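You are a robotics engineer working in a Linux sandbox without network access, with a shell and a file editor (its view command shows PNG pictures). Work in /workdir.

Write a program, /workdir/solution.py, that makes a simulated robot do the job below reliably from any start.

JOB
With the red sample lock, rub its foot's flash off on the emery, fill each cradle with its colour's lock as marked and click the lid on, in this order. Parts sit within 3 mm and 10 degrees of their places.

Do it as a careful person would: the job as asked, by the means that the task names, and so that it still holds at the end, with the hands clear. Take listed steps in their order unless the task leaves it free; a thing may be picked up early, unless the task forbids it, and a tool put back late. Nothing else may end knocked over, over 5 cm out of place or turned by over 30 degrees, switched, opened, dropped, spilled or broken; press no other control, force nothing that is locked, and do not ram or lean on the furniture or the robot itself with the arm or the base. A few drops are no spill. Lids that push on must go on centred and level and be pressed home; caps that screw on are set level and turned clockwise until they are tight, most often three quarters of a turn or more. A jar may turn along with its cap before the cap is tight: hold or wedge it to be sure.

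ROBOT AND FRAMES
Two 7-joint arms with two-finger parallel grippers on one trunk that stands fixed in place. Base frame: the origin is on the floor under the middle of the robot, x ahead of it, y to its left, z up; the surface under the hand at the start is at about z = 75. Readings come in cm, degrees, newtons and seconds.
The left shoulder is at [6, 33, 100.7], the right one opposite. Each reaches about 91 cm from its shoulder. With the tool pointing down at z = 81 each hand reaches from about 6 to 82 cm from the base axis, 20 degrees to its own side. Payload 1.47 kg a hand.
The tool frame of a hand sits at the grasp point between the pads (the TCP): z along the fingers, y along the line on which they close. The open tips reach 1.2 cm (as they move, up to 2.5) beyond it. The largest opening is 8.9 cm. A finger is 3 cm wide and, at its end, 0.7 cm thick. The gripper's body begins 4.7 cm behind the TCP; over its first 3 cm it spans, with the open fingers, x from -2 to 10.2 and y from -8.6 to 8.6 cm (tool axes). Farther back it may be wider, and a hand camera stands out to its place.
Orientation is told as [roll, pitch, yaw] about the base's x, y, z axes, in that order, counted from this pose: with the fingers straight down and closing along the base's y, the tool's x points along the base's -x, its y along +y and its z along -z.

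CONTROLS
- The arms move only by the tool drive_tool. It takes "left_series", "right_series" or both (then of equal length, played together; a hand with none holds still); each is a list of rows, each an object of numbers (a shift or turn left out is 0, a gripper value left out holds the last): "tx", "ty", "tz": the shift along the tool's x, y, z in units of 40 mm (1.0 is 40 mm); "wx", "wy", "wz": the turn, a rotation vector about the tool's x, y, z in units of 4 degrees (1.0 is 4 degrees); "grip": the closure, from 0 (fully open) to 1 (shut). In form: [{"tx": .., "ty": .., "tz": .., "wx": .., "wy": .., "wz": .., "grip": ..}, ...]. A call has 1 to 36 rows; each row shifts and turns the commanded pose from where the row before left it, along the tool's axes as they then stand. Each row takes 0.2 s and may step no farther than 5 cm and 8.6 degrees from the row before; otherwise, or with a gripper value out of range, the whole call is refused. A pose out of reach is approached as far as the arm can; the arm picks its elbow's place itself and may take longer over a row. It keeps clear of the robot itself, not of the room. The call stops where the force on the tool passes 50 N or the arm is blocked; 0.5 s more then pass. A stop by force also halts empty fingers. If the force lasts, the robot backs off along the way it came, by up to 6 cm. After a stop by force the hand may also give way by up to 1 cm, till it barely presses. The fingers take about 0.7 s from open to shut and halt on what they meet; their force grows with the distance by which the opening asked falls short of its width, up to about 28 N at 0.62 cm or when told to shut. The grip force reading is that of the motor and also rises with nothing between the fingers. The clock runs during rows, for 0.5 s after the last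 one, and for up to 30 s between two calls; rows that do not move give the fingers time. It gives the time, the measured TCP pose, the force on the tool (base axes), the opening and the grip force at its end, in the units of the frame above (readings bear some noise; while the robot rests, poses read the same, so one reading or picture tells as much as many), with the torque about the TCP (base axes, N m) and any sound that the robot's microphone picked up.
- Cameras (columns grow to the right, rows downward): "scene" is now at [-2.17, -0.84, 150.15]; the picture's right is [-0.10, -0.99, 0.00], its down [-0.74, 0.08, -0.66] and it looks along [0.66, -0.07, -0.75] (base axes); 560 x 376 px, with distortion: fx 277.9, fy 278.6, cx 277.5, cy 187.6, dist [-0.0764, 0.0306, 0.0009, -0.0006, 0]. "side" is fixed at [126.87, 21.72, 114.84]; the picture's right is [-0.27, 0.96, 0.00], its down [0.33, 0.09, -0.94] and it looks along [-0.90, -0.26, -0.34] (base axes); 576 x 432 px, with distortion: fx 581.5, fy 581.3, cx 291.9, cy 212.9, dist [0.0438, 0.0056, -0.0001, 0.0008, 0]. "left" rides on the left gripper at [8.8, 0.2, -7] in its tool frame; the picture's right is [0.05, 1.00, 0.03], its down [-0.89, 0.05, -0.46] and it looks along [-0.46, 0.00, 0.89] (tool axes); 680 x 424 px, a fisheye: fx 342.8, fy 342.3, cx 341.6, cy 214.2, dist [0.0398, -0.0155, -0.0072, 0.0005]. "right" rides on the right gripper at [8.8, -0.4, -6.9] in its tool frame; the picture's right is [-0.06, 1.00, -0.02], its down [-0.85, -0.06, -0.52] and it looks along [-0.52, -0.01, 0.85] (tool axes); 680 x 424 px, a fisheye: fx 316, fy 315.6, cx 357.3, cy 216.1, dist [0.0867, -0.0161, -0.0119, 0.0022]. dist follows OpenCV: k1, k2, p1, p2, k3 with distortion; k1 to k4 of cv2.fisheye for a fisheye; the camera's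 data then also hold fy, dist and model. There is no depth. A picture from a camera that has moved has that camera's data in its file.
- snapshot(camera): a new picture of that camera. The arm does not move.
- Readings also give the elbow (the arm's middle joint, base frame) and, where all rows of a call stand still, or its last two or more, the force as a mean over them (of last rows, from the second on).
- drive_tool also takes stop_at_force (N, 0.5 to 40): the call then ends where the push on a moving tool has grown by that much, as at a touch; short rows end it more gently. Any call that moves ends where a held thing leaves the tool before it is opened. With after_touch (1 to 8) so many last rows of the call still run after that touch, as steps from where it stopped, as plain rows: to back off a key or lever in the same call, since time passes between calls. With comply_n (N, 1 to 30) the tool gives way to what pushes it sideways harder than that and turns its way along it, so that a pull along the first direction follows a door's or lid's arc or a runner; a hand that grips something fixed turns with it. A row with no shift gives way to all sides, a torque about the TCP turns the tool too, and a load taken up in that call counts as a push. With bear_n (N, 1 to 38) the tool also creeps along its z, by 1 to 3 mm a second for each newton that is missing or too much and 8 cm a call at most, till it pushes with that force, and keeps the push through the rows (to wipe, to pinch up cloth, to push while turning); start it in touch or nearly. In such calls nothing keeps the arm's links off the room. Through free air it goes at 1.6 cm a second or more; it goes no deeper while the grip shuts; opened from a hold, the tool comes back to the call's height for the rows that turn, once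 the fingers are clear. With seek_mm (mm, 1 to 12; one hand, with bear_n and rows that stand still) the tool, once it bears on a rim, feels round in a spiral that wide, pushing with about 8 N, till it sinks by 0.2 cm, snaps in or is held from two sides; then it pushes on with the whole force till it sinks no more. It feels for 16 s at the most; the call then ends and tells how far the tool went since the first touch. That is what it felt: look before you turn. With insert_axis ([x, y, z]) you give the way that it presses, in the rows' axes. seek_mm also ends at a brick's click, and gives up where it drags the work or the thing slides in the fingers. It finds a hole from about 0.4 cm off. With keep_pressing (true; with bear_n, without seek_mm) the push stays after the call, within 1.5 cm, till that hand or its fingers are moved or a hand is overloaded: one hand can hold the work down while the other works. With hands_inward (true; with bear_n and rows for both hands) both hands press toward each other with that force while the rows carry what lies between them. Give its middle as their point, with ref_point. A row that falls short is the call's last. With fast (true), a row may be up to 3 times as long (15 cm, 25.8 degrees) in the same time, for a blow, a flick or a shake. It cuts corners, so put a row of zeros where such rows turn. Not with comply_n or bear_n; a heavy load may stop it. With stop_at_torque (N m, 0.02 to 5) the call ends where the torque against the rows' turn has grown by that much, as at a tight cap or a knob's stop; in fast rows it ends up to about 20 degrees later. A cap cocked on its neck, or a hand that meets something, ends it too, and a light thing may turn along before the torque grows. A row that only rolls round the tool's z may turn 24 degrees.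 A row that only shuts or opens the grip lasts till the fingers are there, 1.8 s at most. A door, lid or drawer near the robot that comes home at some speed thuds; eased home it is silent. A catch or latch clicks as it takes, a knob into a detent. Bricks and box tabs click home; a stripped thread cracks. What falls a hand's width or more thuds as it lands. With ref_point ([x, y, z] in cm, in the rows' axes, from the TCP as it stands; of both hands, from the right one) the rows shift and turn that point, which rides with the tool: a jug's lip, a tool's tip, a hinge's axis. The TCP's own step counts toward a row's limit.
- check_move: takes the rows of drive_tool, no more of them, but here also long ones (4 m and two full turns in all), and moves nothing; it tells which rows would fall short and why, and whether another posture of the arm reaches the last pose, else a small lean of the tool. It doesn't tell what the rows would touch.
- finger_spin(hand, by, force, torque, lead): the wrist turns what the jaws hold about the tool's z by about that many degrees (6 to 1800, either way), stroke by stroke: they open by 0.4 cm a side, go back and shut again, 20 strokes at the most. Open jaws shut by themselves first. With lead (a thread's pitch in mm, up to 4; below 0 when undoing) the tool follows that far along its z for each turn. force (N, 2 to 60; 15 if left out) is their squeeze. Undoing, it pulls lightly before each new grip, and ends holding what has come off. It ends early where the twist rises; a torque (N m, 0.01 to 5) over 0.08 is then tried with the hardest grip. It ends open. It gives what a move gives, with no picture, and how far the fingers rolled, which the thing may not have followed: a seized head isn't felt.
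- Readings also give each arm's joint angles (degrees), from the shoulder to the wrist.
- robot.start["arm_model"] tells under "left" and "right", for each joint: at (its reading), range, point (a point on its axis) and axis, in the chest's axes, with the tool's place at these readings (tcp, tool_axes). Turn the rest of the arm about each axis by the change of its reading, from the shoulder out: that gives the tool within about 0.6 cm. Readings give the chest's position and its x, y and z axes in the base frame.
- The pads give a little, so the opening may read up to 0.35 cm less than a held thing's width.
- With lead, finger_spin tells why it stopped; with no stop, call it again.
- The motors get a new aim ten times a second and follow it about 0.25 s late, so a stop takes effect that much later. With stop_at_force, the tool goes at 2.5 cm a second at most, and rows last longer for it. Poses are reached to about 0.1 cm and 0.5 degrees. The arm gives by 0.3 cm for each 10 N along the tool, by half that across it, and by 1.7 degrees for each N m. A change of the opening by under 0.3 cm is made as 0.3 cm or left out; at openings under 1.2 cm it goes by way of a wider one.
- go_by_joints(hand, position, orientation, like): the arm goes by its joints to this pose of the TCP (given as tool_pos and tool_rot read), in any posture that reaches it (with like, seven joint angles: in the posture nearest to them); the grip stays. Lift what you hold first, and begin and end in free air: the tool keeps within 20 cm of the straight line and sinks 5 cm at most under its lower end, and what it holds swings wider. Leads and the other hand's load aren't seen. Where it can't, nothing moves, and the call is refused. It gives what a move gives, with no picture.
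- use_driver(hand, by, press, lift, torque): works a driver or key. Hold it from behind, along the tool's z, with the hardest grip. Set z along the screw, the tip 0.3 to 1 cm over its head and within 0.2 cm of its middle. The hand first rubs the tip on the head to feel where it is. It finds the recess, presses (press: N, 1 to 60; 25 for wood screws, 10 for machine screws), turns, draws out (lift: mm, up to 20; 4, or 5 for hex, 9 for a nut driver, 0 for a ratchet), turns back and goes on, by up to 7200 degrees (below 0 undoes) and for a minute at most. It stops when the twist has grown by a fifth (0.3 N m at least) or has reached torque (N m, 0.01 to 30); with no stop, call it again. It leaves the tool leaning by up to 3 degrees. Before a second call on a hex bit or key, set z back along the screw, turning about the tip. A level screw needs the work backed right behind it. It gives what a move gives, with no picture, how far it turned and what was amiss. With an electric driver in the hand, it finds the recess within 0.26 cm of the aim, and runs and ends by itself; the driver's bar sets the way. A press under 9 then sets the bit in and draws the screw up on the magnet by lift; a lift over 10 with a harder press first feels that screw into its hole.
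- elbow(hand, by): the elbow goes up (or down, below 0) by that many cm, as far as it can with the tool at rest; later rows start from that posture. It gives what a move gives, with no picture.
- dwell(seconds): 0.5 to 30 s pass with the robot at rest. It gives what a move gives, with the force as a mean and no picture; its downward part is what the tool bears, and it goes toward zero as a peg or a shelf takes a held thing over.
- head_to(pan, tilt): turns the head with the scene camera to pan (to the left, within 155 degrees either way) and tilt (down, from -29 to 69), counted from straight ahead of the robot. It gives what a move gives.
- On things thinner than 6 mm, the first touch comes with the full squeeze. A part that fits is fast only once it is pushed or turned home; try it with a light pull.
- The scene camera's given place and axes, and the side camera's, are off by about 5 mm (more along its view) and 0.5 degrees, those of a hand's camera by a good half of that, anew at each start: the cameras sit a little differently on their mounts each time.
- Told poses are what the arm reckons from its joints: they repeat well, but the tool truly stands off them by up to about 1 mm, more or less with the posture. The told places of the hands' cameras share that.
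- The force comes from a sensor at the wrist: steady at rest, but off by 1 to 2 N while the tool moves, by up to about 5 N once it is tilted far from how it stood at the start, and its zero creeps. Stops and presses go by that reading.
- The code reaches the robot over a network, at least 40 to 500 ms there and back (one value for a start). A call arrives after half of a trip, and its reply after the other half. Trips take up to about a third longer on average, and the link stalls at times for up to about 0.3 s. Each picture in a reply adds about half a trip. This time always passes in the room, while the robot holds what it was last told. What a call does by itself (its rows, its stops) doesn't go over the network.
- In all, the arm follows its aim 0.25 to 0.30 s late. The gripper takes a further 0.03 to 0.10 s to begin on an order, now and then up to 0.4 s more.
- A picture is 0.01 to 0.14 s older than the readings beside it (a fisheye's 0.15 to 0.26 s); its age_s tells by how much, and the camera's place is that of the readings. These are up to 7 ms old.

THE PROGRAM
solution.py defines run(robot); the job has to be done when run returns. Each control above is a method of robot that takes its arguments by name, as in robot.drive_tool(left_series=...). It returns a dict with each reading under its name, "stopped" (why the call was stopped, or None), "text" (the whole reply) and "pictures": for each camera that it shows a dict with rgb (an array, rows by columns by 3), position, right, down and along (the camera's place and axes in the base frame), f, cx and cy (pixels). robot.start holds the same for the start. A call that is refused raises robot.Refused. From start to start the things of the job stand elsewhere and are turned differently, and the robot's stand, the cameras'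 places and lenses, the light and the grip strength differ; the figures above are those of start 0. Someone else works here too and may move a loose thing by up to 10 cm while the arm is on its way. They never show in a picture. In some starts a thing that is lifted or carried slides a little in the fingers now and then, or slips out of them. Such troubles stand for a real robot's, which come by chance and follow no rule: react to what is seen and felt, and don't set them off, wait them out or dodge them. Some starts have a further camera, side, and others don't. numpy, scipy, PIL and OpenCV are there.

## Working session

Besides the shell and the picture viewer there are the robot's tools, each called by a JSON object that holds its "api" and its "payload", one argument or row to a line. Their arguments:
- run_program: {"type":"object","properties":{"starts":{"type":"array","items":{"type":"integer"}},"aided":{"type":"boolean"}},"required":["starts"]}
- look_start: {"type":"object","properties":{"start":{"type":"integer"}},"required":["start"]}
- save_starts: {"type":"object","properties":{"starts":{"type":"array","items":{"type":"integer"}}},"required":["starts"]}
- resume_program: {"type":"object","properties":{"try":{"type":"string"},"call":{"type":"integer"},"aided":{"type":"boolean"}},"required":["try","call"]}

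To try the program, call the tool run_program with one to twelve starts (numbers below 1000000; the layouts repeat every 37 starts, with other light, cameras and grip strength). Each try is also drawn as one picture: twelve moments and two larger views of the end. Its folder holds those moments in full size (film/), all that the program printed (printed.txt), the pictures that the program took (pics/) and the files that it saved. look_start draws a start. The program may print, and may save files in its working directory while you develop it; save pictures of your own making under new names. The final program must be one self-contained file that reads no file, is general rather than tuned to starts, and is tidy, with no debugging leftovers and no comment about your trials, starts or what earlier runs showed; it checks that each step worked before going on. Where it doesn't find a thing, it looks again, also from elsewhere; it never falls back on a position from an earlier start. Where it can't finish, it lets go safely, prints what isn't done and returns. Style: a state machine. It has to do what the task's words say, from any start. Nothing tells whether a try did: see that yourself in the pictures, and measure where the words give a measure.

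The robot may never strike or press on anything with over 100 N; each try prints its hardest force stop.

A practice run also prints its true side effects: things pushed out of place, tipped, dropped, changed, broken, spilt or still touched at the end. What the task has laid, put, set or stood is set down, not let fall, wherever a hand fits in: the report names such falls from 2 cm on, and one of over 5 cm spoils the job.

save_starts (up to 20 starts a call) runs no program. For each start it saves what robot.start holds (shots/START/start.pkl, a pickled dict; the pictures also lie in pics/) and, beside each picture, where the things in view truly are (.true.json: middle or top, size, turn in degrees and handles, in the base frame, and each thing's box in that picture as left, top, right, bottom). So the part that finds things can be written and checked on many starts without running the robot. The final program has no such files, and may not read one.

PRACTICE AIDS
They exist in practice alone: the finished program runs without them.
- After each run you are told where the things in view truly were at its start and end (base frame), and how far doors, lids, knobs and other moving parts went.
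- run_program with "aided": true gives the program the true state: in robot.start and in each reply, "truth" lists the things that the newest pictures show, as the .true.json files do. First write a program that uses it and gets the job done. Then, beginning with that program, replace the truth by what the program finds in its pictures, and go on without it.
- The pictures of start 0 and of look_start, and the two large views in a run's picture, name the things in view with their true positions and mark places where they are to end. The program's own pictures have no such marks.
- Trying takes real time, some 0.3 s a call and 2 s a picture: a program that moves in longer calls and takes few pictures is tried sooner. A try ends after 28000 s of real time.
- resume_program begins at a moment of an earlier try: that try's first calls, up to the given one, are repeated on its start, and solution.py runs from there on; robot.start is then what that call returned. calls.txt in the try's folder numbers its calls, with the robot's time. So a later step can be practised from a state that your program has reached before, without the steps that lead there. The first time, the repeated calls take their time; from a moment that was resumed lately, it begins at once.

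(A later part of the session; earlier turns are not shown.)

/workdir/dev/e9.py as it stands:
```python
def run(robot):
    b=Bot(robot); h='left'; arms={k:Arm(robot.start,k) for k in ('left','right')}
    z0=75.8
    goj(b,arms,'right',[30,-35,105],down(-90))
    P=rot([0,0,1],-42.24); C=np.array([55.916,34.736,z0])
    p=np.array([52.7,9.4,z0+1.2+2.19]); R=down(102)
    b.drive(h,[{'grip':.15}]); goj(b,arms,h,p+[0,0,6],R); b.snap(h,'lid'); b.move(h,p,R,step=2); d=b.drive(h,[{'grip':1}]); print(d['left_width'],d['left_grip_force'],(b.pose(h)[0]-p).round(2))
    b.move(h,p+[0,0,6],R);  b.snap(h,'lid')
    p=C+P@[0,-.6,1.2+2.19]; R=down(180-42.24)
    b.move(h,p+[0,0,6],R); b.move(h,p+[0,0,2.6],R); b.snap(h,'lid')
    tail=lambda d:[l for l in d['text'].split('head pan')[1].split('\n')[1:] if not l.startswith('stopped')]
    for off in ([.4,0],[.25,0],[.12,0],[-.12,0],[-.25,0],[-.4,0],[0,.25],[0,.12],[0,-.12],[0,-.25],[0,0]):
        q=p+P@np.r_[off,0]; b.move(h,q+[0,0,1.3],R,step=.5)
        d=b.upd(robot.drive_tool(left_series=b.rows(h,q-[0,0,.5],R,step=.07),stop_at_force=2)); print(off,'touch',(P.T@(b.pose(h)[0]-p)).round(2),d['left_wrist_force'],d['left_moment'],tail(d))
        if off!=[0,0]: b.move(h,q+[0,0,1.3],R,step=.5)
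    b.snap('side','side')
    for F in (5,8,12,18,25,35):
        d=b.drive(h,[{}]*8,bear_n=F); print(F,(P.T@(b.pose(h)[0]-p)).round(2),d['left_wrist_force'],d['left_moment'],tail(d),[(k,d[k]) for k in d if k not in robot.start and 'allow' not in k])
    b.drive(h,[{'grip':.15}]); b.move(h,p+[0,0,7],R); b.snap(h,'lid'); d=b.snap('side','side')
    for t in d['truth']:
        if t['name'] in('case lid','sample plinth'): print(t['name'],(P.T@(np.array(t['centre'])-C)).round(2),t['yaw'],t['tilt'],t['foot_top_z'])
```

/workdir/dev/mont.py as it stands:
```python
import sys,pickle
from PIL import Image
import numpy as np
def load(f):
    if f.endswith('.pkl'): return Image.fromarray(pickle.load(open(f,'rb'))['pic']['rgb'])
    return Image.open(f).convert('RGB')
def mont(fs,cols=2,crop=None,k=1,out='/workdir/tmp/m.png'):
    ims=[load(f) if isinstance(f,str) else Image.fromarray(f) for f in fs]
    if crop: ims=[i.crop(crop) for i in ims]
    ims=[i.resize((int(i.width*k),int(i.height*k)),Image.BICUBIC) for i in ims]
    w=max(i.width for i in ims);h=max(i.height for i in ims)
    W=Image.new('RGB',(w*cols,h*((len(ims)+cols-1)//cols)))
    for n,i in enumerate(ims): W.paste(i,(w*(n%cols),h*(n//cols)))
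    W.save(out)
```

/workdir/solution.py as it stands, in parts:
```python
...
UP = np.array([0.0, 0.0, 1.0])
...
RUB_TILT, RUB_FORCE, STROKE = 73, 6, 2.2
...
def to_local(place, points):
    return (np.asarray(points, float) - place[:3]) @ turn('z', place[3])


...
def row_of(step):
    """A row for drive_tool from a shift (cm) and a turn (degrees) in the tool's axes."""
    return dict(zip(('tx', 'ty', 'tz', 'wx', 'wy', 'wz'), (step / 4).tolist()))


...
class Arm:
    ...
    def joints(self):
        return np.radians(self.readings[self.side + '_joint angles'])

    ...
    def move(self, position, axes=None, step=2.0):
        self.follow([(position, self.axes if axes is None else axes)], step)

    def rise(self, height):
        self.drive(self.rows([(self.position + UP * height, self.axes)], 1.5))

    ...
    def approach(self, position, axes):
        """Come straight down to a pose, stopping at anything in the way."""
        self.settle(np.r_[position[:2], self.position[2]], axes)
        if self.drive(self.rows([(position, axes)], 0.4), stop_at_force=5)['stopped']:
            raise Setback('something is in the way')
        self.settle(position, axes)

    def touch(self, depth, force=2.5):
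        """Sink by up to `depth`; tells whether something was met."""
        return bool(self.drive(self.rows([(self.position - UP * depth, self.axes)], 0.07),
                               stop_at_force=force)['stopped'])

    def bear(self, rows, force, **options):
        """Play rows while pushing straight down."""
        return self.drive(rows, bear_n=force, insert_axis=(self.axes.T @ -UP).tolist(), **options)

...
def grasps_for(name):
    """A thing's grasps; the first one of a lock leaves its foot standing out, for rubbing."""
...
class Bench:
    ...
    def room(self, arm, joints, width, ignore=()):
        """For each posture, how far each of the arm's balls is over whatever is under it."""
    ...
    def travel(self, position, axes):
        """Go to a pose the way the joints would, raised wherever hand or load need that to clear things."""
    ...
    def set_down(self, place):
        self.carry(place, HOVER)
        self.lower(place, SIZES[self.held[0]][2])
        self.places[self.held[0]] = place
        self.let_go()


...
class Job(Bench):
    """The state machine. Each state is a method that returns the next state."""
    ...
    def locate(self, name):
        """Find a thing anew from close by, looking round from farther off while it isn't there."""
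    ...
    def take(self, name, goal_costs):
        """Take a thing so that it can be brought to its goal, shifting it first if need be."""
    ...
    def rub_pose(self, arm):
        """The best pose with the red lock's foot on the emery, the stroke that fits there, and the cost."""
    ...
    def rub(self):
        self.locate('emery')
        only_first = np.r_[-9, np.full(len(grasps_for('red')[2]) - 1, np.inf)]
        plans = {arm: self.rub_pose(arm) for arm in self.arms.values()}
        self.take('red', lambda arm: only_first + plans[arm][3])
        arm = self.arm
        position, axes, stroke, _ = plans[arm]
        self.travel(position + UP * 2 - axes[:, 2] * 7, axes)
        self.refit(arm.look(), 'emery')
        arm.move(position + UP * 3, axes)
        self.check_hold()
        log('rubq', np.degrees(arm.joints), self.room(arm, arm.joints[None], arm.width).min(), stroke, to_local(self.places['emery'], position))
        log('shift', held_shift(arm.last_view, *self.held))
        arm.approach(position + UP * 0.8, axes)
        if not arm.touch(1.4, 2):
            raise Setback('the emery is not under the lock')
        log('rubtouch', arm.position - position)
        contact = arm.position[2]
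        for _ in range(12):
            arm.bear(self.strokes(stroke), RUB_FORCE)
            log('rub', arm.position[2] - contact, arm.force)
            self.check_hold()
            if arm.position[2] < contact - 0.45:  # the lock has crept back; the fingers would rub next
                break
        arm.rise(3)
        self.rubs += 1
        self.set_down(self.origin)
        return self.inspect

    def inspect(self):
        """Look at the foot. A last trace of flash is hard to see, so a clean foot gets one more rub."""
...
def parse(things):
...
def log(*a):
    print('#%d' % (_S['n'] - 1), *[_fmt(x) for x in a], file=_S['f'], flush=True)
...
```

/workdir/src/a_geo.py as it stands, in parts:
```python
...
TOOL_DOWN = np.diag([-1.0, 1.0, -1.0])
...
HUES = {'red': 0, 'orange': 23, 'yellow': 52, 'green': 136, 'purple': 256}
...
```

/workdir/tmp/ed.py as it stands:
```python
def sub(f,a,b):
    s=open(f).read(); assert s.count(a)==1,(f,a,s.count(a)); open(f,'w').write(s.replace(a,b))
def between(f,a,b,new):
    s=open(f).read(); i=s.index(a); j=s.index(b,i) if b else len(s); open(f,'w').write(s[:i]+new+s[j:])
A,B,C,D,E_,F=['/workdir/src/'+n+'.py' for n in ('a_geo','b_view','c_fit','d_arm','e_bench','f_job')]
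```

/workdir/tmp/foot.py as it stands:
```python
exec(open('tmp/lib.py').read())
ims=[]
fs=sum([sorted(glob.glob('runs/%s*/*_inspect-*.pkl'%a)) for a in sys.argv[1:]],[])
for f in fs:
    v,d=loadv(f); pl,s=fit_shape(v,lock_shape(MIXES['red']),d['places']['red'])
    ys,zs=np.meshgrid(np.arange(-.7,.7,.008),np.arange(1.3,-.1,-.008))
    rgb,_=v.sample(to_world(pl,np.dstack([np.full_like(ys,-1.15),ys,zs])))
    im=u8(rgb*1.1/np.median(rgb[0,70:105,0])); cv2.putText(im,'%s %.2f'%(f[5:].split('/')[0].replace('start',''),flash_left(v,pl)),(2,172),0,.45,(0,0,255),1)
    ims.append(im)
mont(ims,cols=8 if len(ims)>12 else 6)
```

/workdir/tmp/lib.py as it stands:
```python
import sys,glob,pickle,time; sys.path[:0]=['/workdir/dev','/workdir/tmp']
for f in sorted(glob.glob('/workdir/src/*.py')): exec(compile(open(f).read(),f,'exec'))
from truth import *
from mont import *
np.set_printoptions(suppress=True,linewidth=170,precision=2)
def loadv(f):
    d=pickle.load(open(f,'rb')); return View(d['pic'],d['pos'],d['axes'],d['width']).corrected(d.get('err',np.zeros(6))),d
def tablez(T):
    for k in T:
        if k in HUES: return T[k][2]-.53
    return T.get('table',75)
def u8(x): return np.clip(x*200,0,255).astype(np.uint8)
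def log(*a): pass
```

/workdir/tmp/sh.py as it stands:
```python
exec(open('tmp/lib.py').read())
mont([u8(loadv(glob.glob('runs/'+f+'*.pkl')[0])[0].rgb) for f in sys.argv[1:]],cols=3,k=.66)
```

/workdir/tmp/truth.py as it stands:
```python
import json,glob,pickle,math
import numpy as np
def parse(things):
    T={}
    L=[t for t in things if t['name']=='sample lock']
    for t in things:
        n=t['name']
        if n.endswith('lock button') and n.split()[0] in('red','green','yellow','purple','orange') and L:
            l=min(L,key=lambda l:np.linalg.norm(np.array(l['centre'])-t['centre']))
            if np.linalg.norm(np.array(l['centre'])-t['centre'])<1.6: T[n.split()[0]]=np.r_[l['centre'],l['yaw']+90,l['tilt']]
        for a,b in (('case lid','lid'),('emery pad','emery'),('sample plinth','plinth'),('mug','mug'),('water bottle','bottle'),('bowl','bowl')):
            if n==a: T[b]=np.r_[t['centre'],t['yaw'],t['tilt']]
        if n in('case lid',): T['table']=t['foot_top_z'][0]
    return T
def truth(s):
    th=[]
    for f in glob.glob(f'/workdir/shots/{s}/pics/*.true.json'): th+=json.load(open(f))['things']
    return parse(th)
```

View /workdir/tmp/m.png

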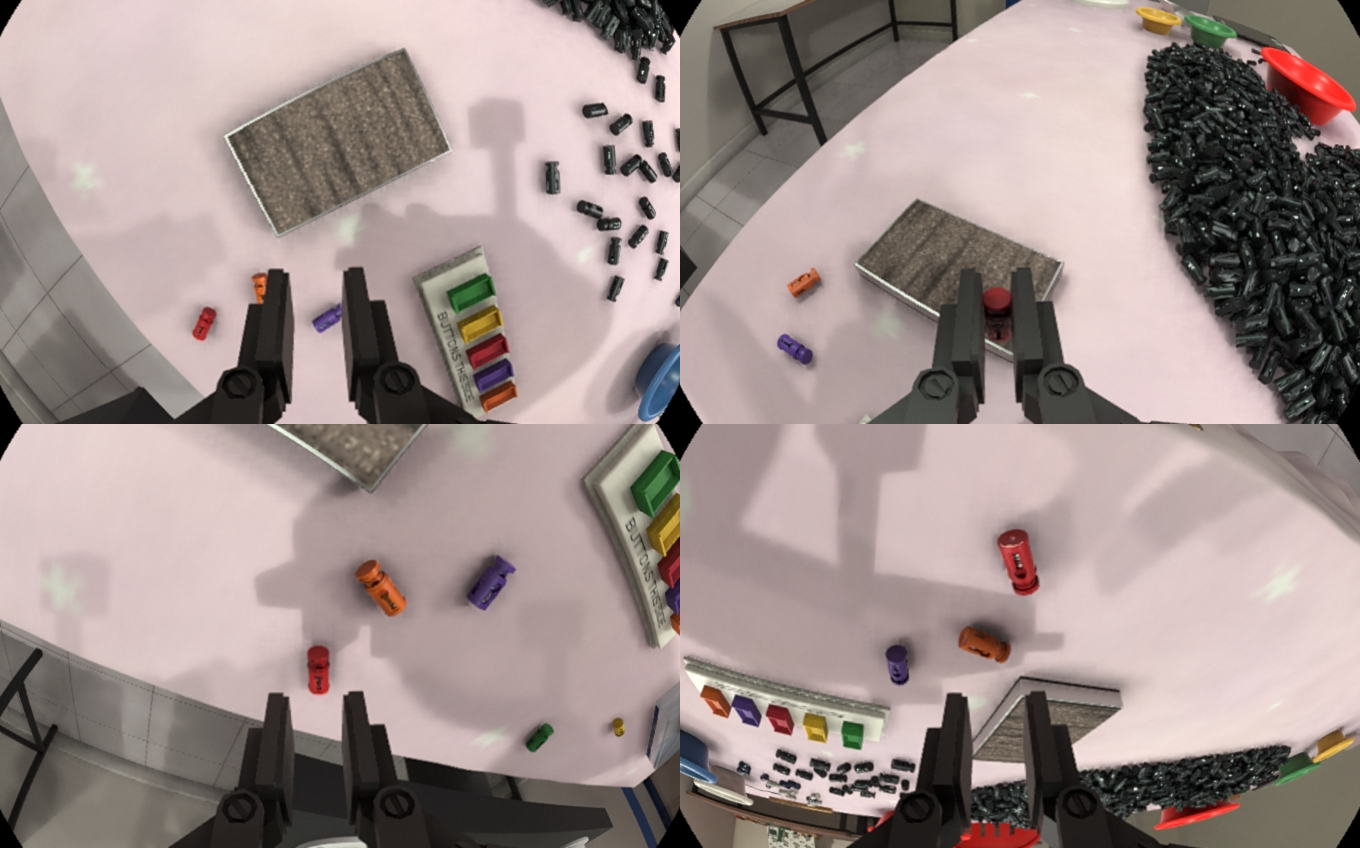

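```bash
cd /workdir && cat mk.sh; grep rubtouch runs/025_*/log.txt | awk '{print $1,$5}' | sort -u -k1,1 | cut -c5- | head -60 | tr '\n' ' '; cat > dev/exp_rub.py <<'E'

VARS = [dict(tilt=73, force=6, step=0.5, count=4, n=4), dict(tilt=73, force=6, step=1.0, count=2, n=6),
        dict(tilt=79, force=6, step=0.5, count=4, n=12), dict(tilt=73, force=10, step=0.5, count=4, n=12)]
def _rub(self):
    global RUB_TILT
    v = VARS[self.rubs]; RUB_TILT = v['tilt']; log('VAR', v)
    self.locate('emery')
    only_first = np.r_[-9, np.full(len(grasps_for('red')[2]) - 1, np.inf)]
    plans = {arm: self.rub_pose(arm) for arm in self.arms.values()}
    self.take('red', lambda arm: only_first + plans[arm][3])
    arm = self.arm
    position, axes, stroke, _ = plans[arm]
    self.travel(position + UP * 2 - axes[:, 2] * 7, axes)
    arm.move(position + UP * 3, axes)
    log('rubq', np.degrees(arm.joints), self.room(arm, arm.joints[None], arm.width).min(), stroke, to_local(self.places['emery'], position))
    arm.approach(position + UP * 0.8, axes)
    arm.touch(1.4, 2)
    log('rubtouch', arm.position - position)
    contact = arm.position[2]
    for i in range(v['n']):
        outward = (arm.position - arm.chain.shoulder) * [1, 1, 0]
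        swing = math.degrees(np.cross(outward, arm.axes[:, 1])[2] / (outward @ outward))
        step = np.r_[0, 1, 0, arm.axes[2] * swing] * v['step']
        t0 = arm.readings['time_s']
        r = arm.bear([row_of(step * way) for way in np.repeat((1, -1, -1, 1), v['count'])] * (8 // v['count']), v['force'])
        log('rub', arm.position[2] - contact, arm.force, arm.readings['time_s'] - t0, arm.readings[arm.side + '_grip_force'], r['stopped'])
        if i in (0, v['n'] - 1):
            log('truth', parse(self.robot.snapshot(camera=arm.side).get('truth') or []).get('red'))
    arm.rise(3)
    self.rubs += 1
    self.set_down(self.origin)
    self.inspect()
    return self.rub if self.rubs < len(VARS) and not self.clean_looks else None
_rub.__name__ = 'rub'
Job.rub = _rub
E
./mk.sh; cat dev/exp_rub.py >> solution.py
```

```text
#!/bin/sh
# dev build: sources + debugging hooks
(cat src/*.py; echo; echo; sed -n '/^def parse/,/^    return T/p' tmp/truth.py; cat dev/dbg.py) > solution.py
python3 -m py_compile solution.py
/025_start11/log.txt:#15 -0.01] /025_start11/log.txt:#21 0.01] /025_start11/log.txt:#27 0.03] /025_start11/log.txt:#9 0.01] /025_start13/log.txt:#12 0.05] /025_start13/log.txt:#18 -0.06] /025_start13/log.txt:#24 -0.10] /025_start15/log.txt:#19 -0.05] /025_start15/log.txt:#25 -0.01] /025_start15/log.txt:#31 -0.06] /025_start15/log.txt:#37 -0.07] /025_start15/log.txt:#43 -0.02] /025_start15/log.txt:#49 0.03] /025_start15/log.txt:#55 0.01] /025_start15/log.txt:#61 0.01] /025_start15/log.txt:#67 0.02] /025_start15/log.txt:#73 -0.01] /025_start16/log.txt:#13 -0.09] /025_start16/log.txt:#19 0.02] /025_start17/log.txt:#14 -0.05] /025_start17/log.txt:#20 0.01] /025_start18/log.txt:#19 -0.03] /025_start18/log.txt:#25 -0.05] /025_start19/log.txt:#11 0.04] /025_start19/log.txt:#17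 0.02] /025_start20/log.txt:#10 0.12] /025_start20/log.txt:#16 -0.03] /025_start21/log.txt:#21 -0.09] /025_start21/log.txt:#27 -0.04] /025_start21/log.txt:#33 -0.08] /025_start21/log.txt:#39 -0.09] /025_start21/log.txt:#45 -0.14] /025_start21/log.txt:#51 -0.12] /025_start21/log.txt:#57 -0.14] /025_start21/log.txt:#63 -0.18] /025_start21/log.txt:#69 -0.11] /025_start21/log.txt:#77 -0.12] /025_start22/log.txt:#13 -0.08] /025_start22/log.txt:#19 -0.08] /025_start23/log.txt:#15 0.08] /025_start23/log.txt:#21 0.03] /025_start23/log.txt:#27 0.34] /025_start23/log.txt:#33 0.10] /025_start23/log.txt:#39 -0.04] /025_start24/log.txt:#13 -0.06] /025_start24/log.txt:#19 -0.02] 
```

{"api": "run_program", "payload": {
  "starts": [15],
  "aided": true
}}

```text
start 15: the program ran to its end; ended at 412 s after 169 calls; force stops 0; side effects: none; picture: runs/026_start15/film.png
truly, at the start (base frame, cm): sample lock middle [33.7, 51.7, 75.4], turned -60.0 degrees; sample lock middle [35.0, 33.8, 75.4], turned -74.0 degrees; sample lock middle [39.6, 24.8, 75.4], turned 165.0 degrees; sample lock middle [41.5, 47.8, 75.4], turned -85.0 degrees; sample lock middle [39.0, 51.5, 75.4], turned -21.0 degrees; case lid middle [43.8, 13.0, 76.2], turned -109.0 degrees; mug middle [60.5, 1.5, 79.7], turned -86.0 degrees; red lock button middle [34.6, 52.2, 75.4], slid to -0.0 (shut 0.0, open 0.4); orange lock button middle [39.4, 52.6, 75.4], slid to -0.0 (shut 0.0, open 0.4); lid middle [74.9, 1.8, 95.9], turned 124.0 degrees; purple lock button middle [42.7, 47.9, 75.4], slid to -0.0 (shut 0.0, open 0.4); yellow lock button middle [39.3, 23.7, 75.4], slid to -0.0 (shut 0.0, open 0.4); emery pad middle [48.4, 57.5, 75.6], turned -94.0 degrees; green lock button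 middle [36.1, 34.1, 75.4], slid to -0.0 (shut 0.0, open 0.4); water bottle middle [74.9, 1.8, 85.5], turned 124.0 degrees; sample plinth middle [49.7, 38.9, 75.8], turned -97.0 degrees
truly, at the end (base frame, cm): sample lock middle [34.0, 51.9, 75.4], turned -61.0 degrees; sample lock middle [35.0, 33.8, 75.4], turned -74.0 degrees; sample lock middle [39.6, 24.8, 75.4], turned 165.0 degrees; sample lock middle [41.5, 47.8, 75.4], turned -85.0 degrees; sample lock middle [39.0, 51.5, 75.4], turned -21.0 degrees; case lid middle [43.8, 13.0, 76.2], turned -109.0 degrees; orange lock button middle [39.4, 52.6, 75.4], slid to -0.0 (shut 0.0, open 0.4); red lock button middle [35.0, 52.4, 75.4], slid to -0.0 (shut 0.0, open 0.4); purple lock button middle [42.7, 47.9, 75.4], slid to -0.0 (shut 0.0, open 0.4); emery pad middle [48.4, 57.5, 75.6], turned -94.0 degrees; sample plinth middle [49.7, 38.9, 75.8], turned -97.0 degrees; green lock button middle [36.1, 34.1, 75.4], slid to -0.0 (shut 0.0, open 0.4); springless cord lock middle [60.5, 47.7, 75.4], turned 69.0 degrees; cord lock button middle [60.9, 48.8, 75.4], slid to -0.0 (shut 0.0, open 0.4); cord lock button middle [62.6, 44.3, 75.4], slid to -0.0 (shut 0.0, open 0.4); blocked cord lock middle [63.4, 43.5, 75.4], turned -134.0 degrees
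truly, parts that move: red lock button slides from 0 (shut) to 4 (open) mm: -0 at the start, -0 to -0 on the way, -0 at the end; orange lock button slides from 0 (shut) to 4 (open) mm: -0 at the start, -0 to -0 on the way, -0 at the end; purple lock button slides from 0 (shut) to 4 (open) mm: -0 at the start, -0 to -0 on the way, -0 at the end; yellow lock button slides from 0 (shut) to 4 (open) mm: -0 at the start, -0 to -0 on the way, -0 at the end; green lock button slides from 0 (shut) to 4 (open) mm: -0 at the start, -0 to -0 on the way, -0 at the end; cord lock button slides from 0 (shut) to 4 (open) mm: -0 at the start, -0 to -0 on the way, -0 at the end
```

```bash
cd /workdir && sed -n '/VAR/,$p' runs/026_start15/log.txt | grep -v "block\|fit\|route\|second\|lock red" | cut -c1-170; python3 tmp/foot.py 026; cat tmp/truth.py
```

```text
#18 VAR {'tilt': 73, 'force': 6, 'step': 0.5, 'count': 4, 'n': 4}
#21 ground 0.01
#21 rubq [10.60 45.90 -17.70 99.50 -53.00 81.00 142.30] 3.46 2.03 [-2.90 -0.29 4.16]
#21 rubtouch [0.00 -0.01 -0.05]
#21 rub -0.04 [-4.00 -3.20 7.20] 7.10 27.60 None
#21 truth [50.40 59.10 77.20 116.00 11.00]
#21 rub -0.06 [-2.50 -2.00 4.50] 7.30 28.20 None
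#21 rub -0.08 [-4.20 -3.30 7.30] 7.10 27.80 None
#21 rub -0.10 [-3.00 -2.40 5.10] 7.10 27.90 None
#21 truth [50.40 59.10 77.20 117.00 10.00]
#23 flash 0.40 0.76 [-7.52 1.20 9.80]
#23 VAR {'tilt': 73, 'force': 6, 'step': 1.0, 'count': 2, 'n': 6}
#26 ground -0.00
#26 rubq [15.00 46.80 -23.00 100.20 -49.90 78.50 140.40] 1.86 2.01 [-2.91 -0.29 4.16]
#26 rubtouch [-0.00 -0.03 -0.13]
#26 rub -0.21 [-2.40 -1.50 6.40] 7.10 27.70 None
#26 truth [50.30 59.30 77.10 117.00 2.00]
#26 rub -0.21 [-2.10 -1.70 5.50] 7.30 27.30 None
#26 rub -0.22 [-2.60 -2.00 7.50] 7.10 28.20 None
#26 rub -0.23 [-1.90 -2.30 6.90] 7.10 27.60 None
#26 rub -0.24 [-2.70 -2.20 7.90] 7.10 27.70 None
#26 rub -0.24 [-2.50 -2.20 8.10] 7.10 27.80 None
#26 truth [50.30 59.40 77.10 118.00 0.00]
#27 MOVED red [33.80 51.70 75.40 30.00 90.00] [34.00 51.90 75.40 29.00 90.00]
#28 flash 0.06 0.74 [-7.46 1.03 9.82]
import json,glob,pickle,math
import numpy as np
def parse(things):
    T={}
    L=[t for t in things if t['name']=='sample lock']
    for t in things:
        n=t['name']
        if n.endswith('lock button') and n.split()[0] in('red','green','yellow','purple','orange') and L:
            l=min(L,key=lambda l:np.linalg.norm(np.array(l['centre'])-t['centre']))
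            if np.linalg.norm(np.array(l['centre'])-t['centre'])<1.6: T[n.split()[0]]=np.r_[l['centre'],l['yaw']+90,l['tilt']]
        for a,b in (('case lid','lid'),('emery pad','emery'),('sample plinth','plinth'),('mug','mug'),('water bottle','bottle'),('bowl','bowl')):
            if n==a: T[b]=np.r_[t['centre'],t['yaw'],t['tilt']]
        if n in('case lid',): T['table']=t['foot_top_z'][0]
    return T
def truth(s):
    th=[]
    for f in glob.glob(f'/workdir/shots/{s}/pics/*.true.json'): th+=json.load(open(f))['things']
    return parse(th)
```

View /workdir/tmp/m.png

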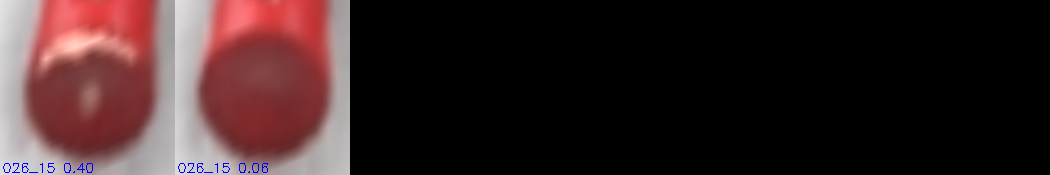

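```bash
cd /workdir && python3 - <<'E'
exec(open('tmp/ed.py').read())
between('dev/exp_rub.py','VARS =','def _rub',"VARS = [dict(tilt=80, force=6, step=0.5, count=4, n=12), dict(tilt=73, force=6, step=0.56, count=4, n=12), dict(tilt=73, force=6, step=0.625, count=4, n=12)]\n")
E
./mk.sh; cat dev/exp_rub.py >> solution.py
```

```text
(no output)
```

{"api": "run_program", "payload": {
  "starts": [15],
  "aided": true
}}

```text
start 15: the program ran to its end; ended at 263 s after 116 calls; force stops 0; side effects: mug tipped; mug was pushed out of place; picture: runs/027_start15/film.png
truly, at the start (base frame, cm): sample lock middle [33.7, 51.7, 75.4], turned -60.0 degrees; sample lock middle [35.0, 33.8, 75.4], turned -74.0 degrees; sample lock middle [39.6, 24.8, 75.4], turned 165.0 degrees; sample lock middle [41.5, 47.8, 75.4], turned -85.0 degrees; sample lock middle [39.0, 51.5, 75.4], turned -21.0 degrees; case lid middle [43.8, 13.0, 76.2], turned -109.0 degrees; mug middle [60.5, 1.5, 79.7], turned -86.0 degrees; red lock button middle [34.6, 52.2, 75.4], slid to -0.0 (shut 0.0, open 0.4); orange lock button middle [39.4, 52.6, 75.4], slid to -0.0 (shut 0.0, open 0.4); lid middle [74.9, 1.8, 95.9], turned 124.0 degrees; purple lock button middle [42.7, 47.9, 75.4], slid to -0.0 (shut 0.0, open 0.4); yellow lock button middle [39.3, 23.7, 75.4], slid to -0.0 (shut 0.0, open 0.4); emery pad middle [48.4, 57.5, 75.6], turned -94.0 degrees; green lock button middle [36.1, 34.1, 75.4], slid to -0.0 (shut 0.0, open 0.4); water bottle middle [74.9, 1.8, 85.5], turned 124.0 degrees; sample plinth middle [49.7, 38.9, 75.8], turned -97.0 degrees
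truly, at the end (base frame, cm): sample lock middle [33.7, 51.7, 75.4], turned -60.0 degrees; sample lock middle [35.0, 33.8, 75.4], turned -74.0 degrees; sample lock middle [39.6, 24.8, 75.4], turned 165.0 degrees; sample lock middle [41.5, 47.8, 75.4], turned -85.0 degrees; sample lock middle [39.0, 51.5, 75.4], turned -21.0 degrees; case lid middle [45.3, 21.5, 76.2], turned -109.0 degrees; red lock button middle [34.6, 52.2, 75.4], slid to -0.0 (shut 0.0, open 0.4); orange lock button middle [39.4, 52.6, 75.4], slid to -0.0 (shut 0.0, open 0.4); green lock button middle [36.1, 34.1, 75.4], slid to -0.0 (shut 0.0, open 0.4); purple lock button middle [42.7, 47.9, 75.4], slid to -0.0 (shut 0.0, open 0.4); sample plinth middle [49.7, 38.9, 75.8], turned -97.0 degrees; emery pad middle [48.4, 57.5, 75.6], turned -94.0 degrees; yellow lock button middle [39.3, 23.7, 75.4], slid to -0.0 (shut 0.0, open 0.4)
truly, parts that move: red lock button slides from 0 (shut) to 4 (open) mm: -0 at the start, -0 to -0 on the way, -0 at the end; orange lock button slides from 0 (shut) to 4 (open) mm: -0 at the start, -0 to -0 on the way, -0 at the end; purple lock button slides from 0 (shut) to 4 (open) mm: -0 at the start, -0 to -0 on the way, -0 at the end; yellow lock button slides from 0 (shut) to 4 (open) mm: -0 at the start, -0 to -0 on the way, -0 at the end; green lock button slides from 0 (shut) to 4 (open) mm: -0 at the start, -0 to -0 on the way, -0 at the end; cord lock button slides from 0 (shut) to 4 (open) mm: -0 at the start, -0 to -0 on the way, -0 at the end
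rub: the emery is not to be seen
rub: no way to carry the red
rub: no way to carry the red
rub: no way to carry the red
rub: no way to carry the red
rub: no way to carry the red
Not done: rubbing the red lock's flash off, filling the red cradle, filling the orange cradle, filling the yellow cradle, filling the green cradle, filling the purple cradle, clicking the lid on
```

```bash
cd /workdir && sed -n '/VAR/,$p' runs/027_start15/log.txt | grep -v "block\|fit\|route\|second\|lock red" | cut -c1-170; python3 tmp/foot.py 027
```

```text
#8 VAR {'tilt': 80, 'force': 6, 'step': 0.5, 'count': 4, 'n': 12}
#9 MOVED mug [60.50 1.50 79.70 -86.00 0.00] [64.20 -5.10 79.50 -67.00 42.00]
#9 MOVED bowl [70.10 15.70 77.20 68.00 0.00] [88.30 13.50 77.20 94.00 0.00]
#10 MOVED bowl [88.30 13.50 77.20 94.00 0.00] [70.10 15.70 77.20 68.00 0.00]
#11 MOVED bowl [70.10 15.70 77.20 68.00 0.00] [88.30 13.50 77.20 94.00 0.00]
#13 MOVED bowl [88.30 13.50 77.20 94.00 0.00] [70.10 15.70 77.20 68.00 0.00]
#19 MOVED bowl [70.10 15.70 77.20 68.00 0.00] [88.30 13.50 77.20 94.00 0.00]
#20 MOVED bowl [88.30 13.50 77.20 94.00 0.00] [70.10 15.70 77.20 68.00 0.00]
#21 SETBACK rub the emery is not to be seen
#22 VAR {'tilt': 80, 'force': 6, 'step': 0.5, 'count': 4, 'n': 12}
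#25 SETBACK rub no way to carry the red
#26 VAR {'tilt': 80, 'force': 6, 'step': 0.5, 'count': 4, 'n': 12}
#28 SETBACK rub no way to carry the red
#29 VAR {'tilt': 80, 'force': 6, 'step': 0.5, 'count': 4, 'n': 12}
#31 SETBACK rub no way to carry the red
#32 VAR {'tilt': 80, 'force': 6, 'step': 0.5, 'count': 4, 'n': 12}
#34 SETBACK rub no way to carry the red
#35 VAR {'tilt': 80, 'force': 6, 'step': 0.5, 'count': 4, 'n': 12}
#37 SETBACK rub no way to carry the redTraceback (most recent call last):
  File "/workdir/tmp/foot.py", line 10, in <module>
    mont(ims,cols=8 if len(ims)>12 else 6)
    ~~~~^^^^^^^^^^^^^^^^^^^^^^^^^^^^^^^^^^
  File "/workdir/dev/mont.py", line 11, in mont
    w=max(i.width for i in ims);h=max(i.height for i in ims)
ValueError: max() iterable argument is empty
```

View /workdir/tmp/m.png

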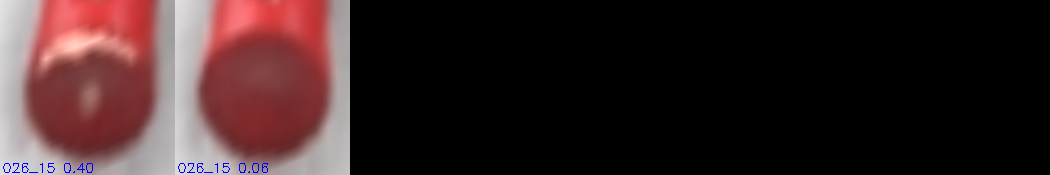

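```bash
cd /workdir && head -40 runs/027_start15/log.txt | cut -c1-170; ls runs/027_start15 | head -24; python3 tmp/sh.py 027_start15/00{2,3,4,5,6,7,8,9} 027_start15/01{0,1,2,3}; python3 - <<'E'
exec(open('tmp/lib.py').read())
for f in sorted(glob.glob('runs/027_start15/0[01]*.pkl')):
    v,d=loadv(f); print(f[17:],d['pos'],Rotation.from_matrix(d['axes']@TOOL_DOWN).as_euler('xyz',degrees=True))
E
```

```text
#1 calib left [0.25 0.10 0.02 0.08 0.11 0.18] 0.77
#6 letters 0.04 0.00 [green yellow red purple orange]
#7 block emery [55.51 -8.85 74.90 0.00] 0.61
#7 block lid [45.41 21.82 74.90 72.00] 0.82
#8 hues [359.20 22.02 51.25 130.50 254.65] 5
#8 table 74.75 -0.16
#8 VAR {'tilt': 80, 'force': 6, 'step': 0.5, 'count': 4, 'n': 12}
#9 MOVED mug [60.50 1.50 79.70 -86.00 0.00] [64.20 -5.10 79.50 -67.00 42.00]
#9 MOVED bowl [70.10 15.70 77.20 68.00 0.00] [88.30 13.50 77.20 94.00 0.00]
#9 block emery [48.48 2.34 74.75 160.00] 0.43
#10 MOVED bowl [88.30 13.50 77.20 94.00 0.00] [70.10 15.70 77.20 68.00 0.00]
#10 block emery [68.42 -5.37 74.75 24.00] 0.46
#11 MOVED bowl [70.10 15.70 77.20 68.00 0.00] [88.30 13.50 77.20 94.00 0.00]
#11 block emery [80.08 5.69 74.75 36.00] 0.54
#12 block emery [60.66 -21.42 74.75 172.00] 0.33
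#13 MOVED bowl [88.30 13.50 77.20 94.00 0.00] [70.10 15.70 77.20 68.00 0.00]
#13 block emery [61.87 -27.75 74.75 172.00] 0.36
#14 block emery [63.29 -23.68 74.75 168.00] 0.34
#15 block emery [12.71 -53.70 74.75 8.00] 0.35
#16 block emery [26.44 -3.20 74.75 124.00] 0.39
#17 block emery [64.17 -52.43 74.75 20.00] 0.34
#18 block emery [30.49 -10.12 74.75 116.00] 0.36
#19 MOVED bowl [70.10 15.70 77.20 68.00 0.00] [88.30 13.50 77.20 94.00 0.00]
#19 block emery [69.62 -31.62 74.75 4.00] 0.34
#20 MOVED bowl [88.30 13.50 77.20 94.00 0.00] [70.10 15.70 77.20 68.00 0.00]
#20 block emery [66.69 -24.44 74.75 4.00] 0.32
#21 block emery [66.45 -3.28 74.75 60.00] 0.59
#21 SETBACK rub the emery is not to be seen
#22 block lid [45.34 21.39 74.75 72.00] 0.94
#22 fit lid [45.25 21.57 74.75 71.52] 0.83
#22 VAR {'tilt': 80, 'force': 6, 'step': 0.5, 'count': 4, 'n': 12}
#23 block emery [48.28 57.84 74.75 176.00] 0.86
#24 block emery [48.36 57.48 74.75 176.00] 0.90
#24 fit emery [48.23 57.58 74.75 176.40] 0.59
#25 lock red [33.88 51.87 74.75 29.90] 0.52 0.26
#25 SETBACK rub no way to carry the red
#26 block lid [45.12 21.69 74.75 72.00] 0.94
#26 fit lid [45.21 21.60 74.75 71.48] 0.66
#26 VAR {'tilt': 80, 'force': 6, 'step': 0.5, 'count': 4, 'n': 12}
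#27 block emery [48.30 57.52 74.75 0.00] 0.92
000_calibrate-survey.pkl
001_calibrate-survey.pkl
002_wide_looks-locate.pkl
003_wide_looks-locate.pkl
004_wide_looks-locate.pkl
005_wide_looks-locate.pkl
006_locate-read_plinth.pkl
007_wide_looks-find_locks.pkl
008_wide_looks-find_locks.pkl
009_locate-_rub.pkl
010_wide_looks-locate.pkl
011_wide_looks-locate.pkl
012_wide_looks-locate.pkl
013_wide_looks-locate.pkl
014_wide_looks-locate.pkl
015_wide_looks-locate.pkl
016_wide_looks-locate.pkl
017_wide_looks-locate.pkl
018_wide_looks-locate.pkl
019_wide_looks-locate.pkl
020_wide_looks-locate.pkl
021_wide_looks-locate.pkl
022_locate-recover.pkl
023_wide_looks-locate.pkl
000_calibrate-survey.pkl [40.59 20.72 81.88] [   0.1   20.  -120. ]
001_calibrate-survey.pkl [40.59 20.71 81.86] [   0.1   20.  -120.1]
002_wide_looks-locate.pkl [39.9  21.03 93.69] [   0.    20.1 -119.9]
003_wide_looks-locate.pkl [46.76 32.97 93.67] [ 0.  19.7 90.1]
004_wide_looks-locate.pkl [42.83 19.31 93.68] [ -0.1  19.8 -90.1]
005_wide_looks-locate.pkl [37.95 28.16 93.69] [  0.   20.1 179.7]
006_locate-read_plinth.pkl [44.13 36.48 87.03] [   0.1   19.9 -149.7]
007_wide_looks-find_locks.pkl [41.01 29.12 93.65] [   0.    19.9 -134.9]
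008_wide_looks-find_locks.pkl [49.2  39.43 93.7 ] [-0.2 20.  89.9]
009_locate-_rub.pkl [58.6  -2.83 86.15] [ 0.  19.9 74.9]
010_wide_looks-locate.pkl [52.09 -2.58 93.47] [  0.2  19.9 135. ]
011_wide_looks-locate.pkl [57.54 -2.   93.44] [-0.3 20.1 90.1]
012_wide_looks-locate.pkl [53.45 -8.85 94.74] [  0.   -0.1 -90. ]
013_wide_looks-locate.pkl [48.73 -6.9  93.46] [ -0.1  20.  179.9]
014_wide_looks-locate.pkl [ 48.27   4.8  100.49] [   0.2   20.1 -150.1]
015_wide_looks-locate.pkl [ 42.57 -21.48  99.76] [  -0.3   20.  -179.9]
016_wide_looks-locate.pkl [ 33.34 -10.19 100.46] [   0.2   19.9 -150.1]
017_wide_looks-locate.pkl [ 38.35  -1.5  100.51] [  -0.3   19.9 -135. ]
018_wide_looks-locate.pkl [ 37.94 -17.15 100.42] [   0.    20.2 -179.8]
019_wide_looks-locate.pkl [57.61 -6.37 99.75] [  0.2  19.9 180. ]
```

View /workdir/tmp/m.png

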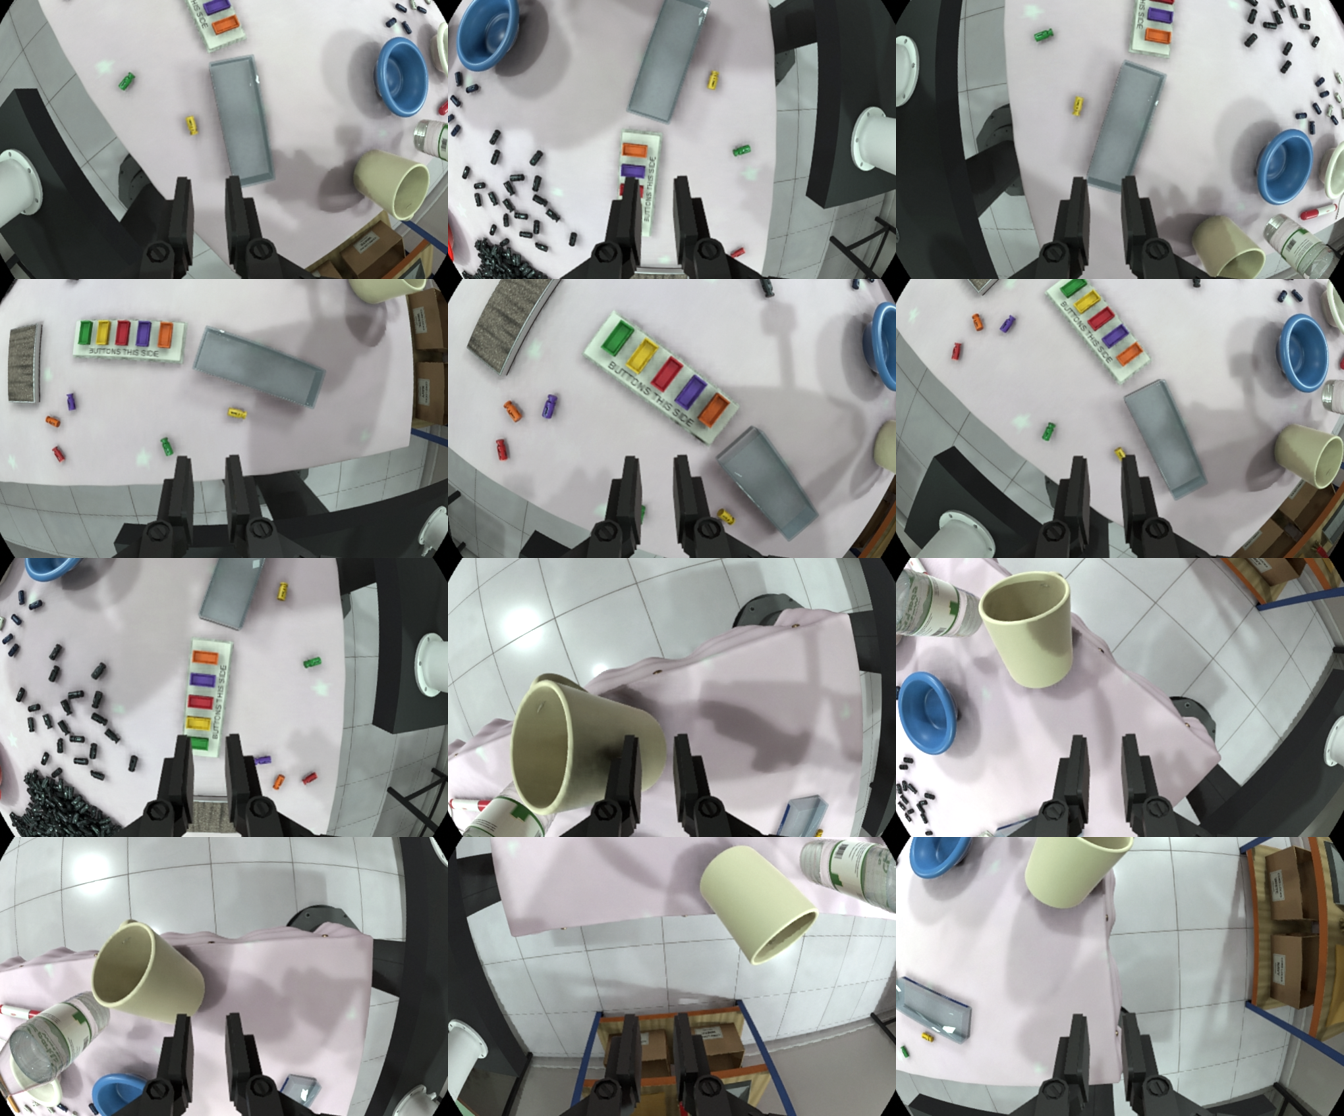

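View /workdir/runs/027_start15/film.png

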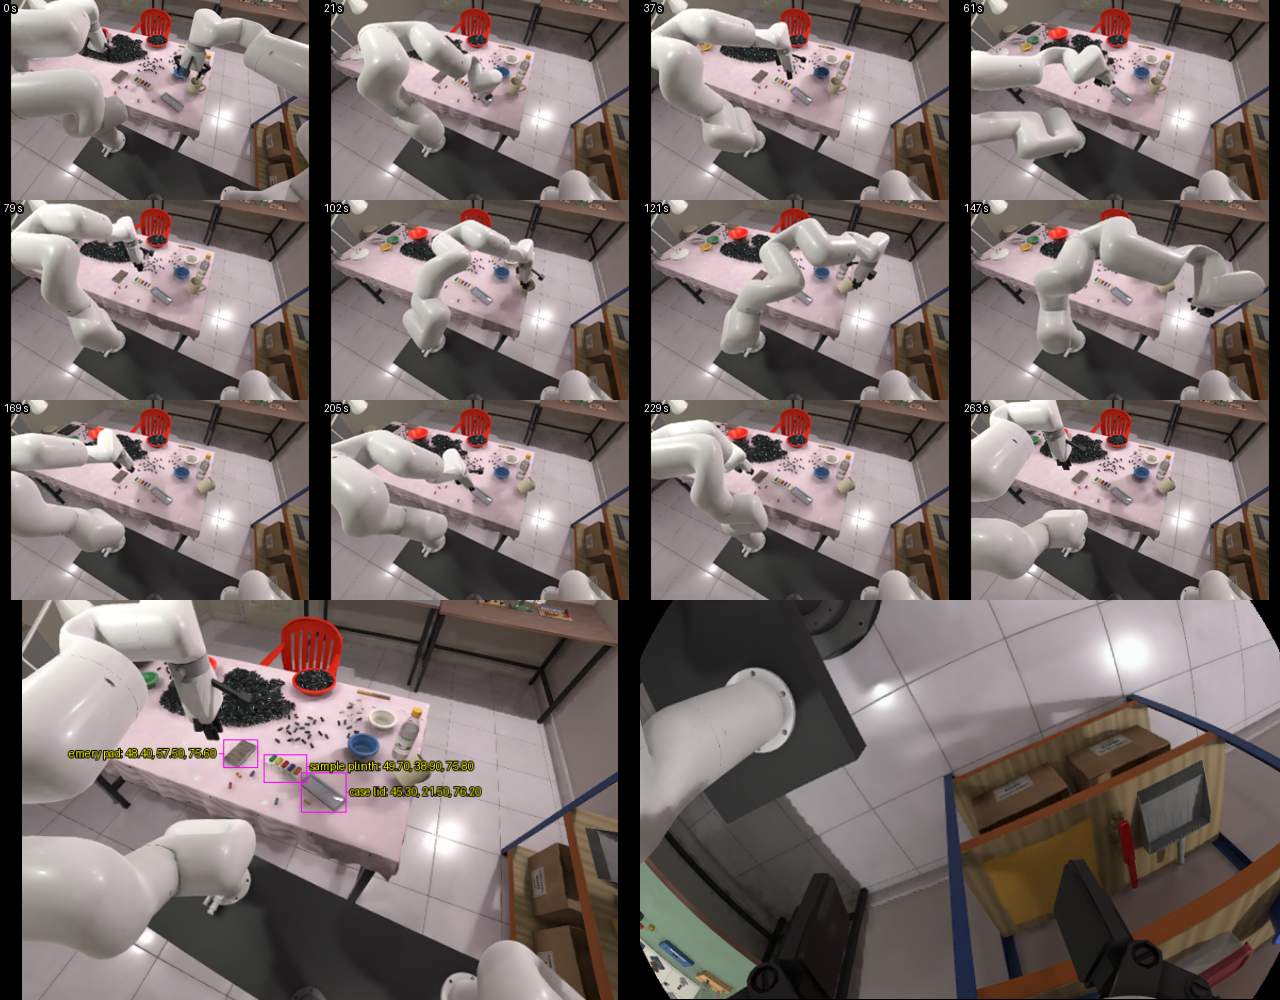

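```bash
cd /workdir && ls shots | tr '\n' ' '; python3 - <<'E'
exec(open('tmp/lib.py').read())
import os
for s in sorted(map(int,os.listdir('shots'))):
    T=truth(s)
    if 'plinth' not in T: continue
    st=pickle.load(open(f'shots/{s}/start.pkl','rb')); h=st['pictures']['scene']; g=np.array(h['along']); c=h['position']+g*(75-h['position'][2])/g[2]
    P=T['plinth'][:4]
    f=lambda k:(to_local(P,T[k][:3])[:2].round(0) if k in T else None)
    print(s,'c',to_local(P,c)[:2].round(0),'em',f('emery'),'lid',f('lid'),'mug',f('mug'),'bot',f('bottle'),'locks %.0f'%max(np.linalg.norm(T[k][:2]-P[:2]) for k in HUES if k in T), 'c-bot',[round(float(np.linalg.norm(T[k][:2]-c[:2]))) for k in('mug','bottle') if k in T],'lid-mug',[round(float(np.linalg.norm(T[k][:2]-T['lid'][:2]))) for k in('mug','bottle') if k in T and 'lid' in T])
E
```

```text
0 1 10 11 12 13 14 15 16 17 18 19 2 20 21 22 23 24 3 4 5 6 7 8 9 0 c [11. -7.] em None lid [ 24. -11.] mug [41.  3.] bot [44. 17.] locks 15 c-bot [31, 41] lid-mug [22, 35]
1 c [  9. -11.] em [-17.   5.] lid [ 23. -15.] mug [40.  6.] bot [46. 16.] locks 17 c-bot [35, 46] lid-mug [27, 39]
2 c [11.  6.] em None lid [20. 13.] mug [35. 27.] bot [29. 40.] locks 18 c-bot [31, 38] lid-mug [21, 29]
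3 c [ 10. -10.] em None lid [ 20. -16.] mug [41. -3.] bot None locks 16 c-bot [32] lid-mug [25]
4 c [ 6. -8.] em [-18.  13.] lid [ 15. -20.] mug [ 36. -26.] bot None locks 18 c-bot [35] lid-mug [22]
5 c [17. -0.] em [-15.  -2.] lid [25.  1.] mug [38. 14.] bot None locks 18 c-bot [25] lid-mug [18]
6 c [ 5. -8.] em None lid [ 24. -10.] mug [43. -9.] bot None locks 22 c-bot [38] lid-mug [19]
7 c [11.  5.] em [-14. -11.] lid [23. 16.] mug [18. 38.] bot [11. 50.] locks 19 c-bot [33, 45] lid-mug [22, 36]
9 c [  7. -12.] em [-21.   0.] lid [ 20. -16.] mug [44. -1.] bot [45. 13.] locks 13 c-bot [39, 46] lid-mug [29, 39]
10 c [  9. -11.] em None lid [ 13. -16.] mug [ 33. -20.] bot None locks 18 c-bot [26] lid-mug [20]
11 c [11. -6.] em None lid [22. -7.] mug [41.  7.] bot [44. 18.] locks 20 c-bot [33, 41] lid-mug [24, 33]
12 c [  5. -10.] em None lid [ 18. -10.] mug [44.  2.] bot [45. 19.] locks 15 c-bot [41, 50] lid-mug [29, 40]
13 c [ 8. -5.] em None lid [22.  5.] mug [43. 16.] bot [39. 26.] locks 20 c-bot [41, 44] lid-mug [24, 27]
15 c [13. -3.] em [-18.  -4.] lid [26. -3.] mug [36. 15.] bot [34. 30.] locks 20 c-bot [29, 39] lid-mug [20, 33]
16 c [14. -2.] em None lid [21. -2.] mug [40.  5.] bot [43. 16.] locks 16 c-bot [27, 34] lid-mug [20, 29]
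17 c [ 5. -8.] em [-9. 15.] lid [ 23. -11.] mug [ 38. -19.] bot None locks 18 c-bot [35] lid-mug [17]
18 c [10.  5.] em None lid [19.  6.] mug [26. 38.] bot [16. 46.] locks 20 c-bot [36, 41] lid-mug [32, 40]
19 c [ 8. -5.] em None lid [22. -6.] mug [40.  5.] bot None locks 17 c-bot [34] lid-mug [22]
20 c [  6. -11.] em [-17.  13.] lid [ 16. -22.] mug [ 37. -25.] bot None locks 20 c-bot [34] lid-mug [21]
21 c [ 8. -9.] em [-14.   6.] lid [27. -0.] mug [39. 14.] bot [43. 26.] locks 16 c-bot [38, 49] lid-mug [18, 31]
22 c [7. 4.] em [-13.  -9.] lid [13. 15.] mug [13. 36.] bot [ 9. 47.] locks 20 c-bot [33, 43] lid-mug [21, 32]
23 c [  4. -11.] em None lid [ 23. -10.] mug [41. -9.] bot [49.  6.] locks 16 c-bot [38, 48] lid-mug [18, 30]
24 c [14.  4.] em None lid [19.  5.] mug [41. 24.] bot None locks 15 c-bot [33] lid-mug [29]
```

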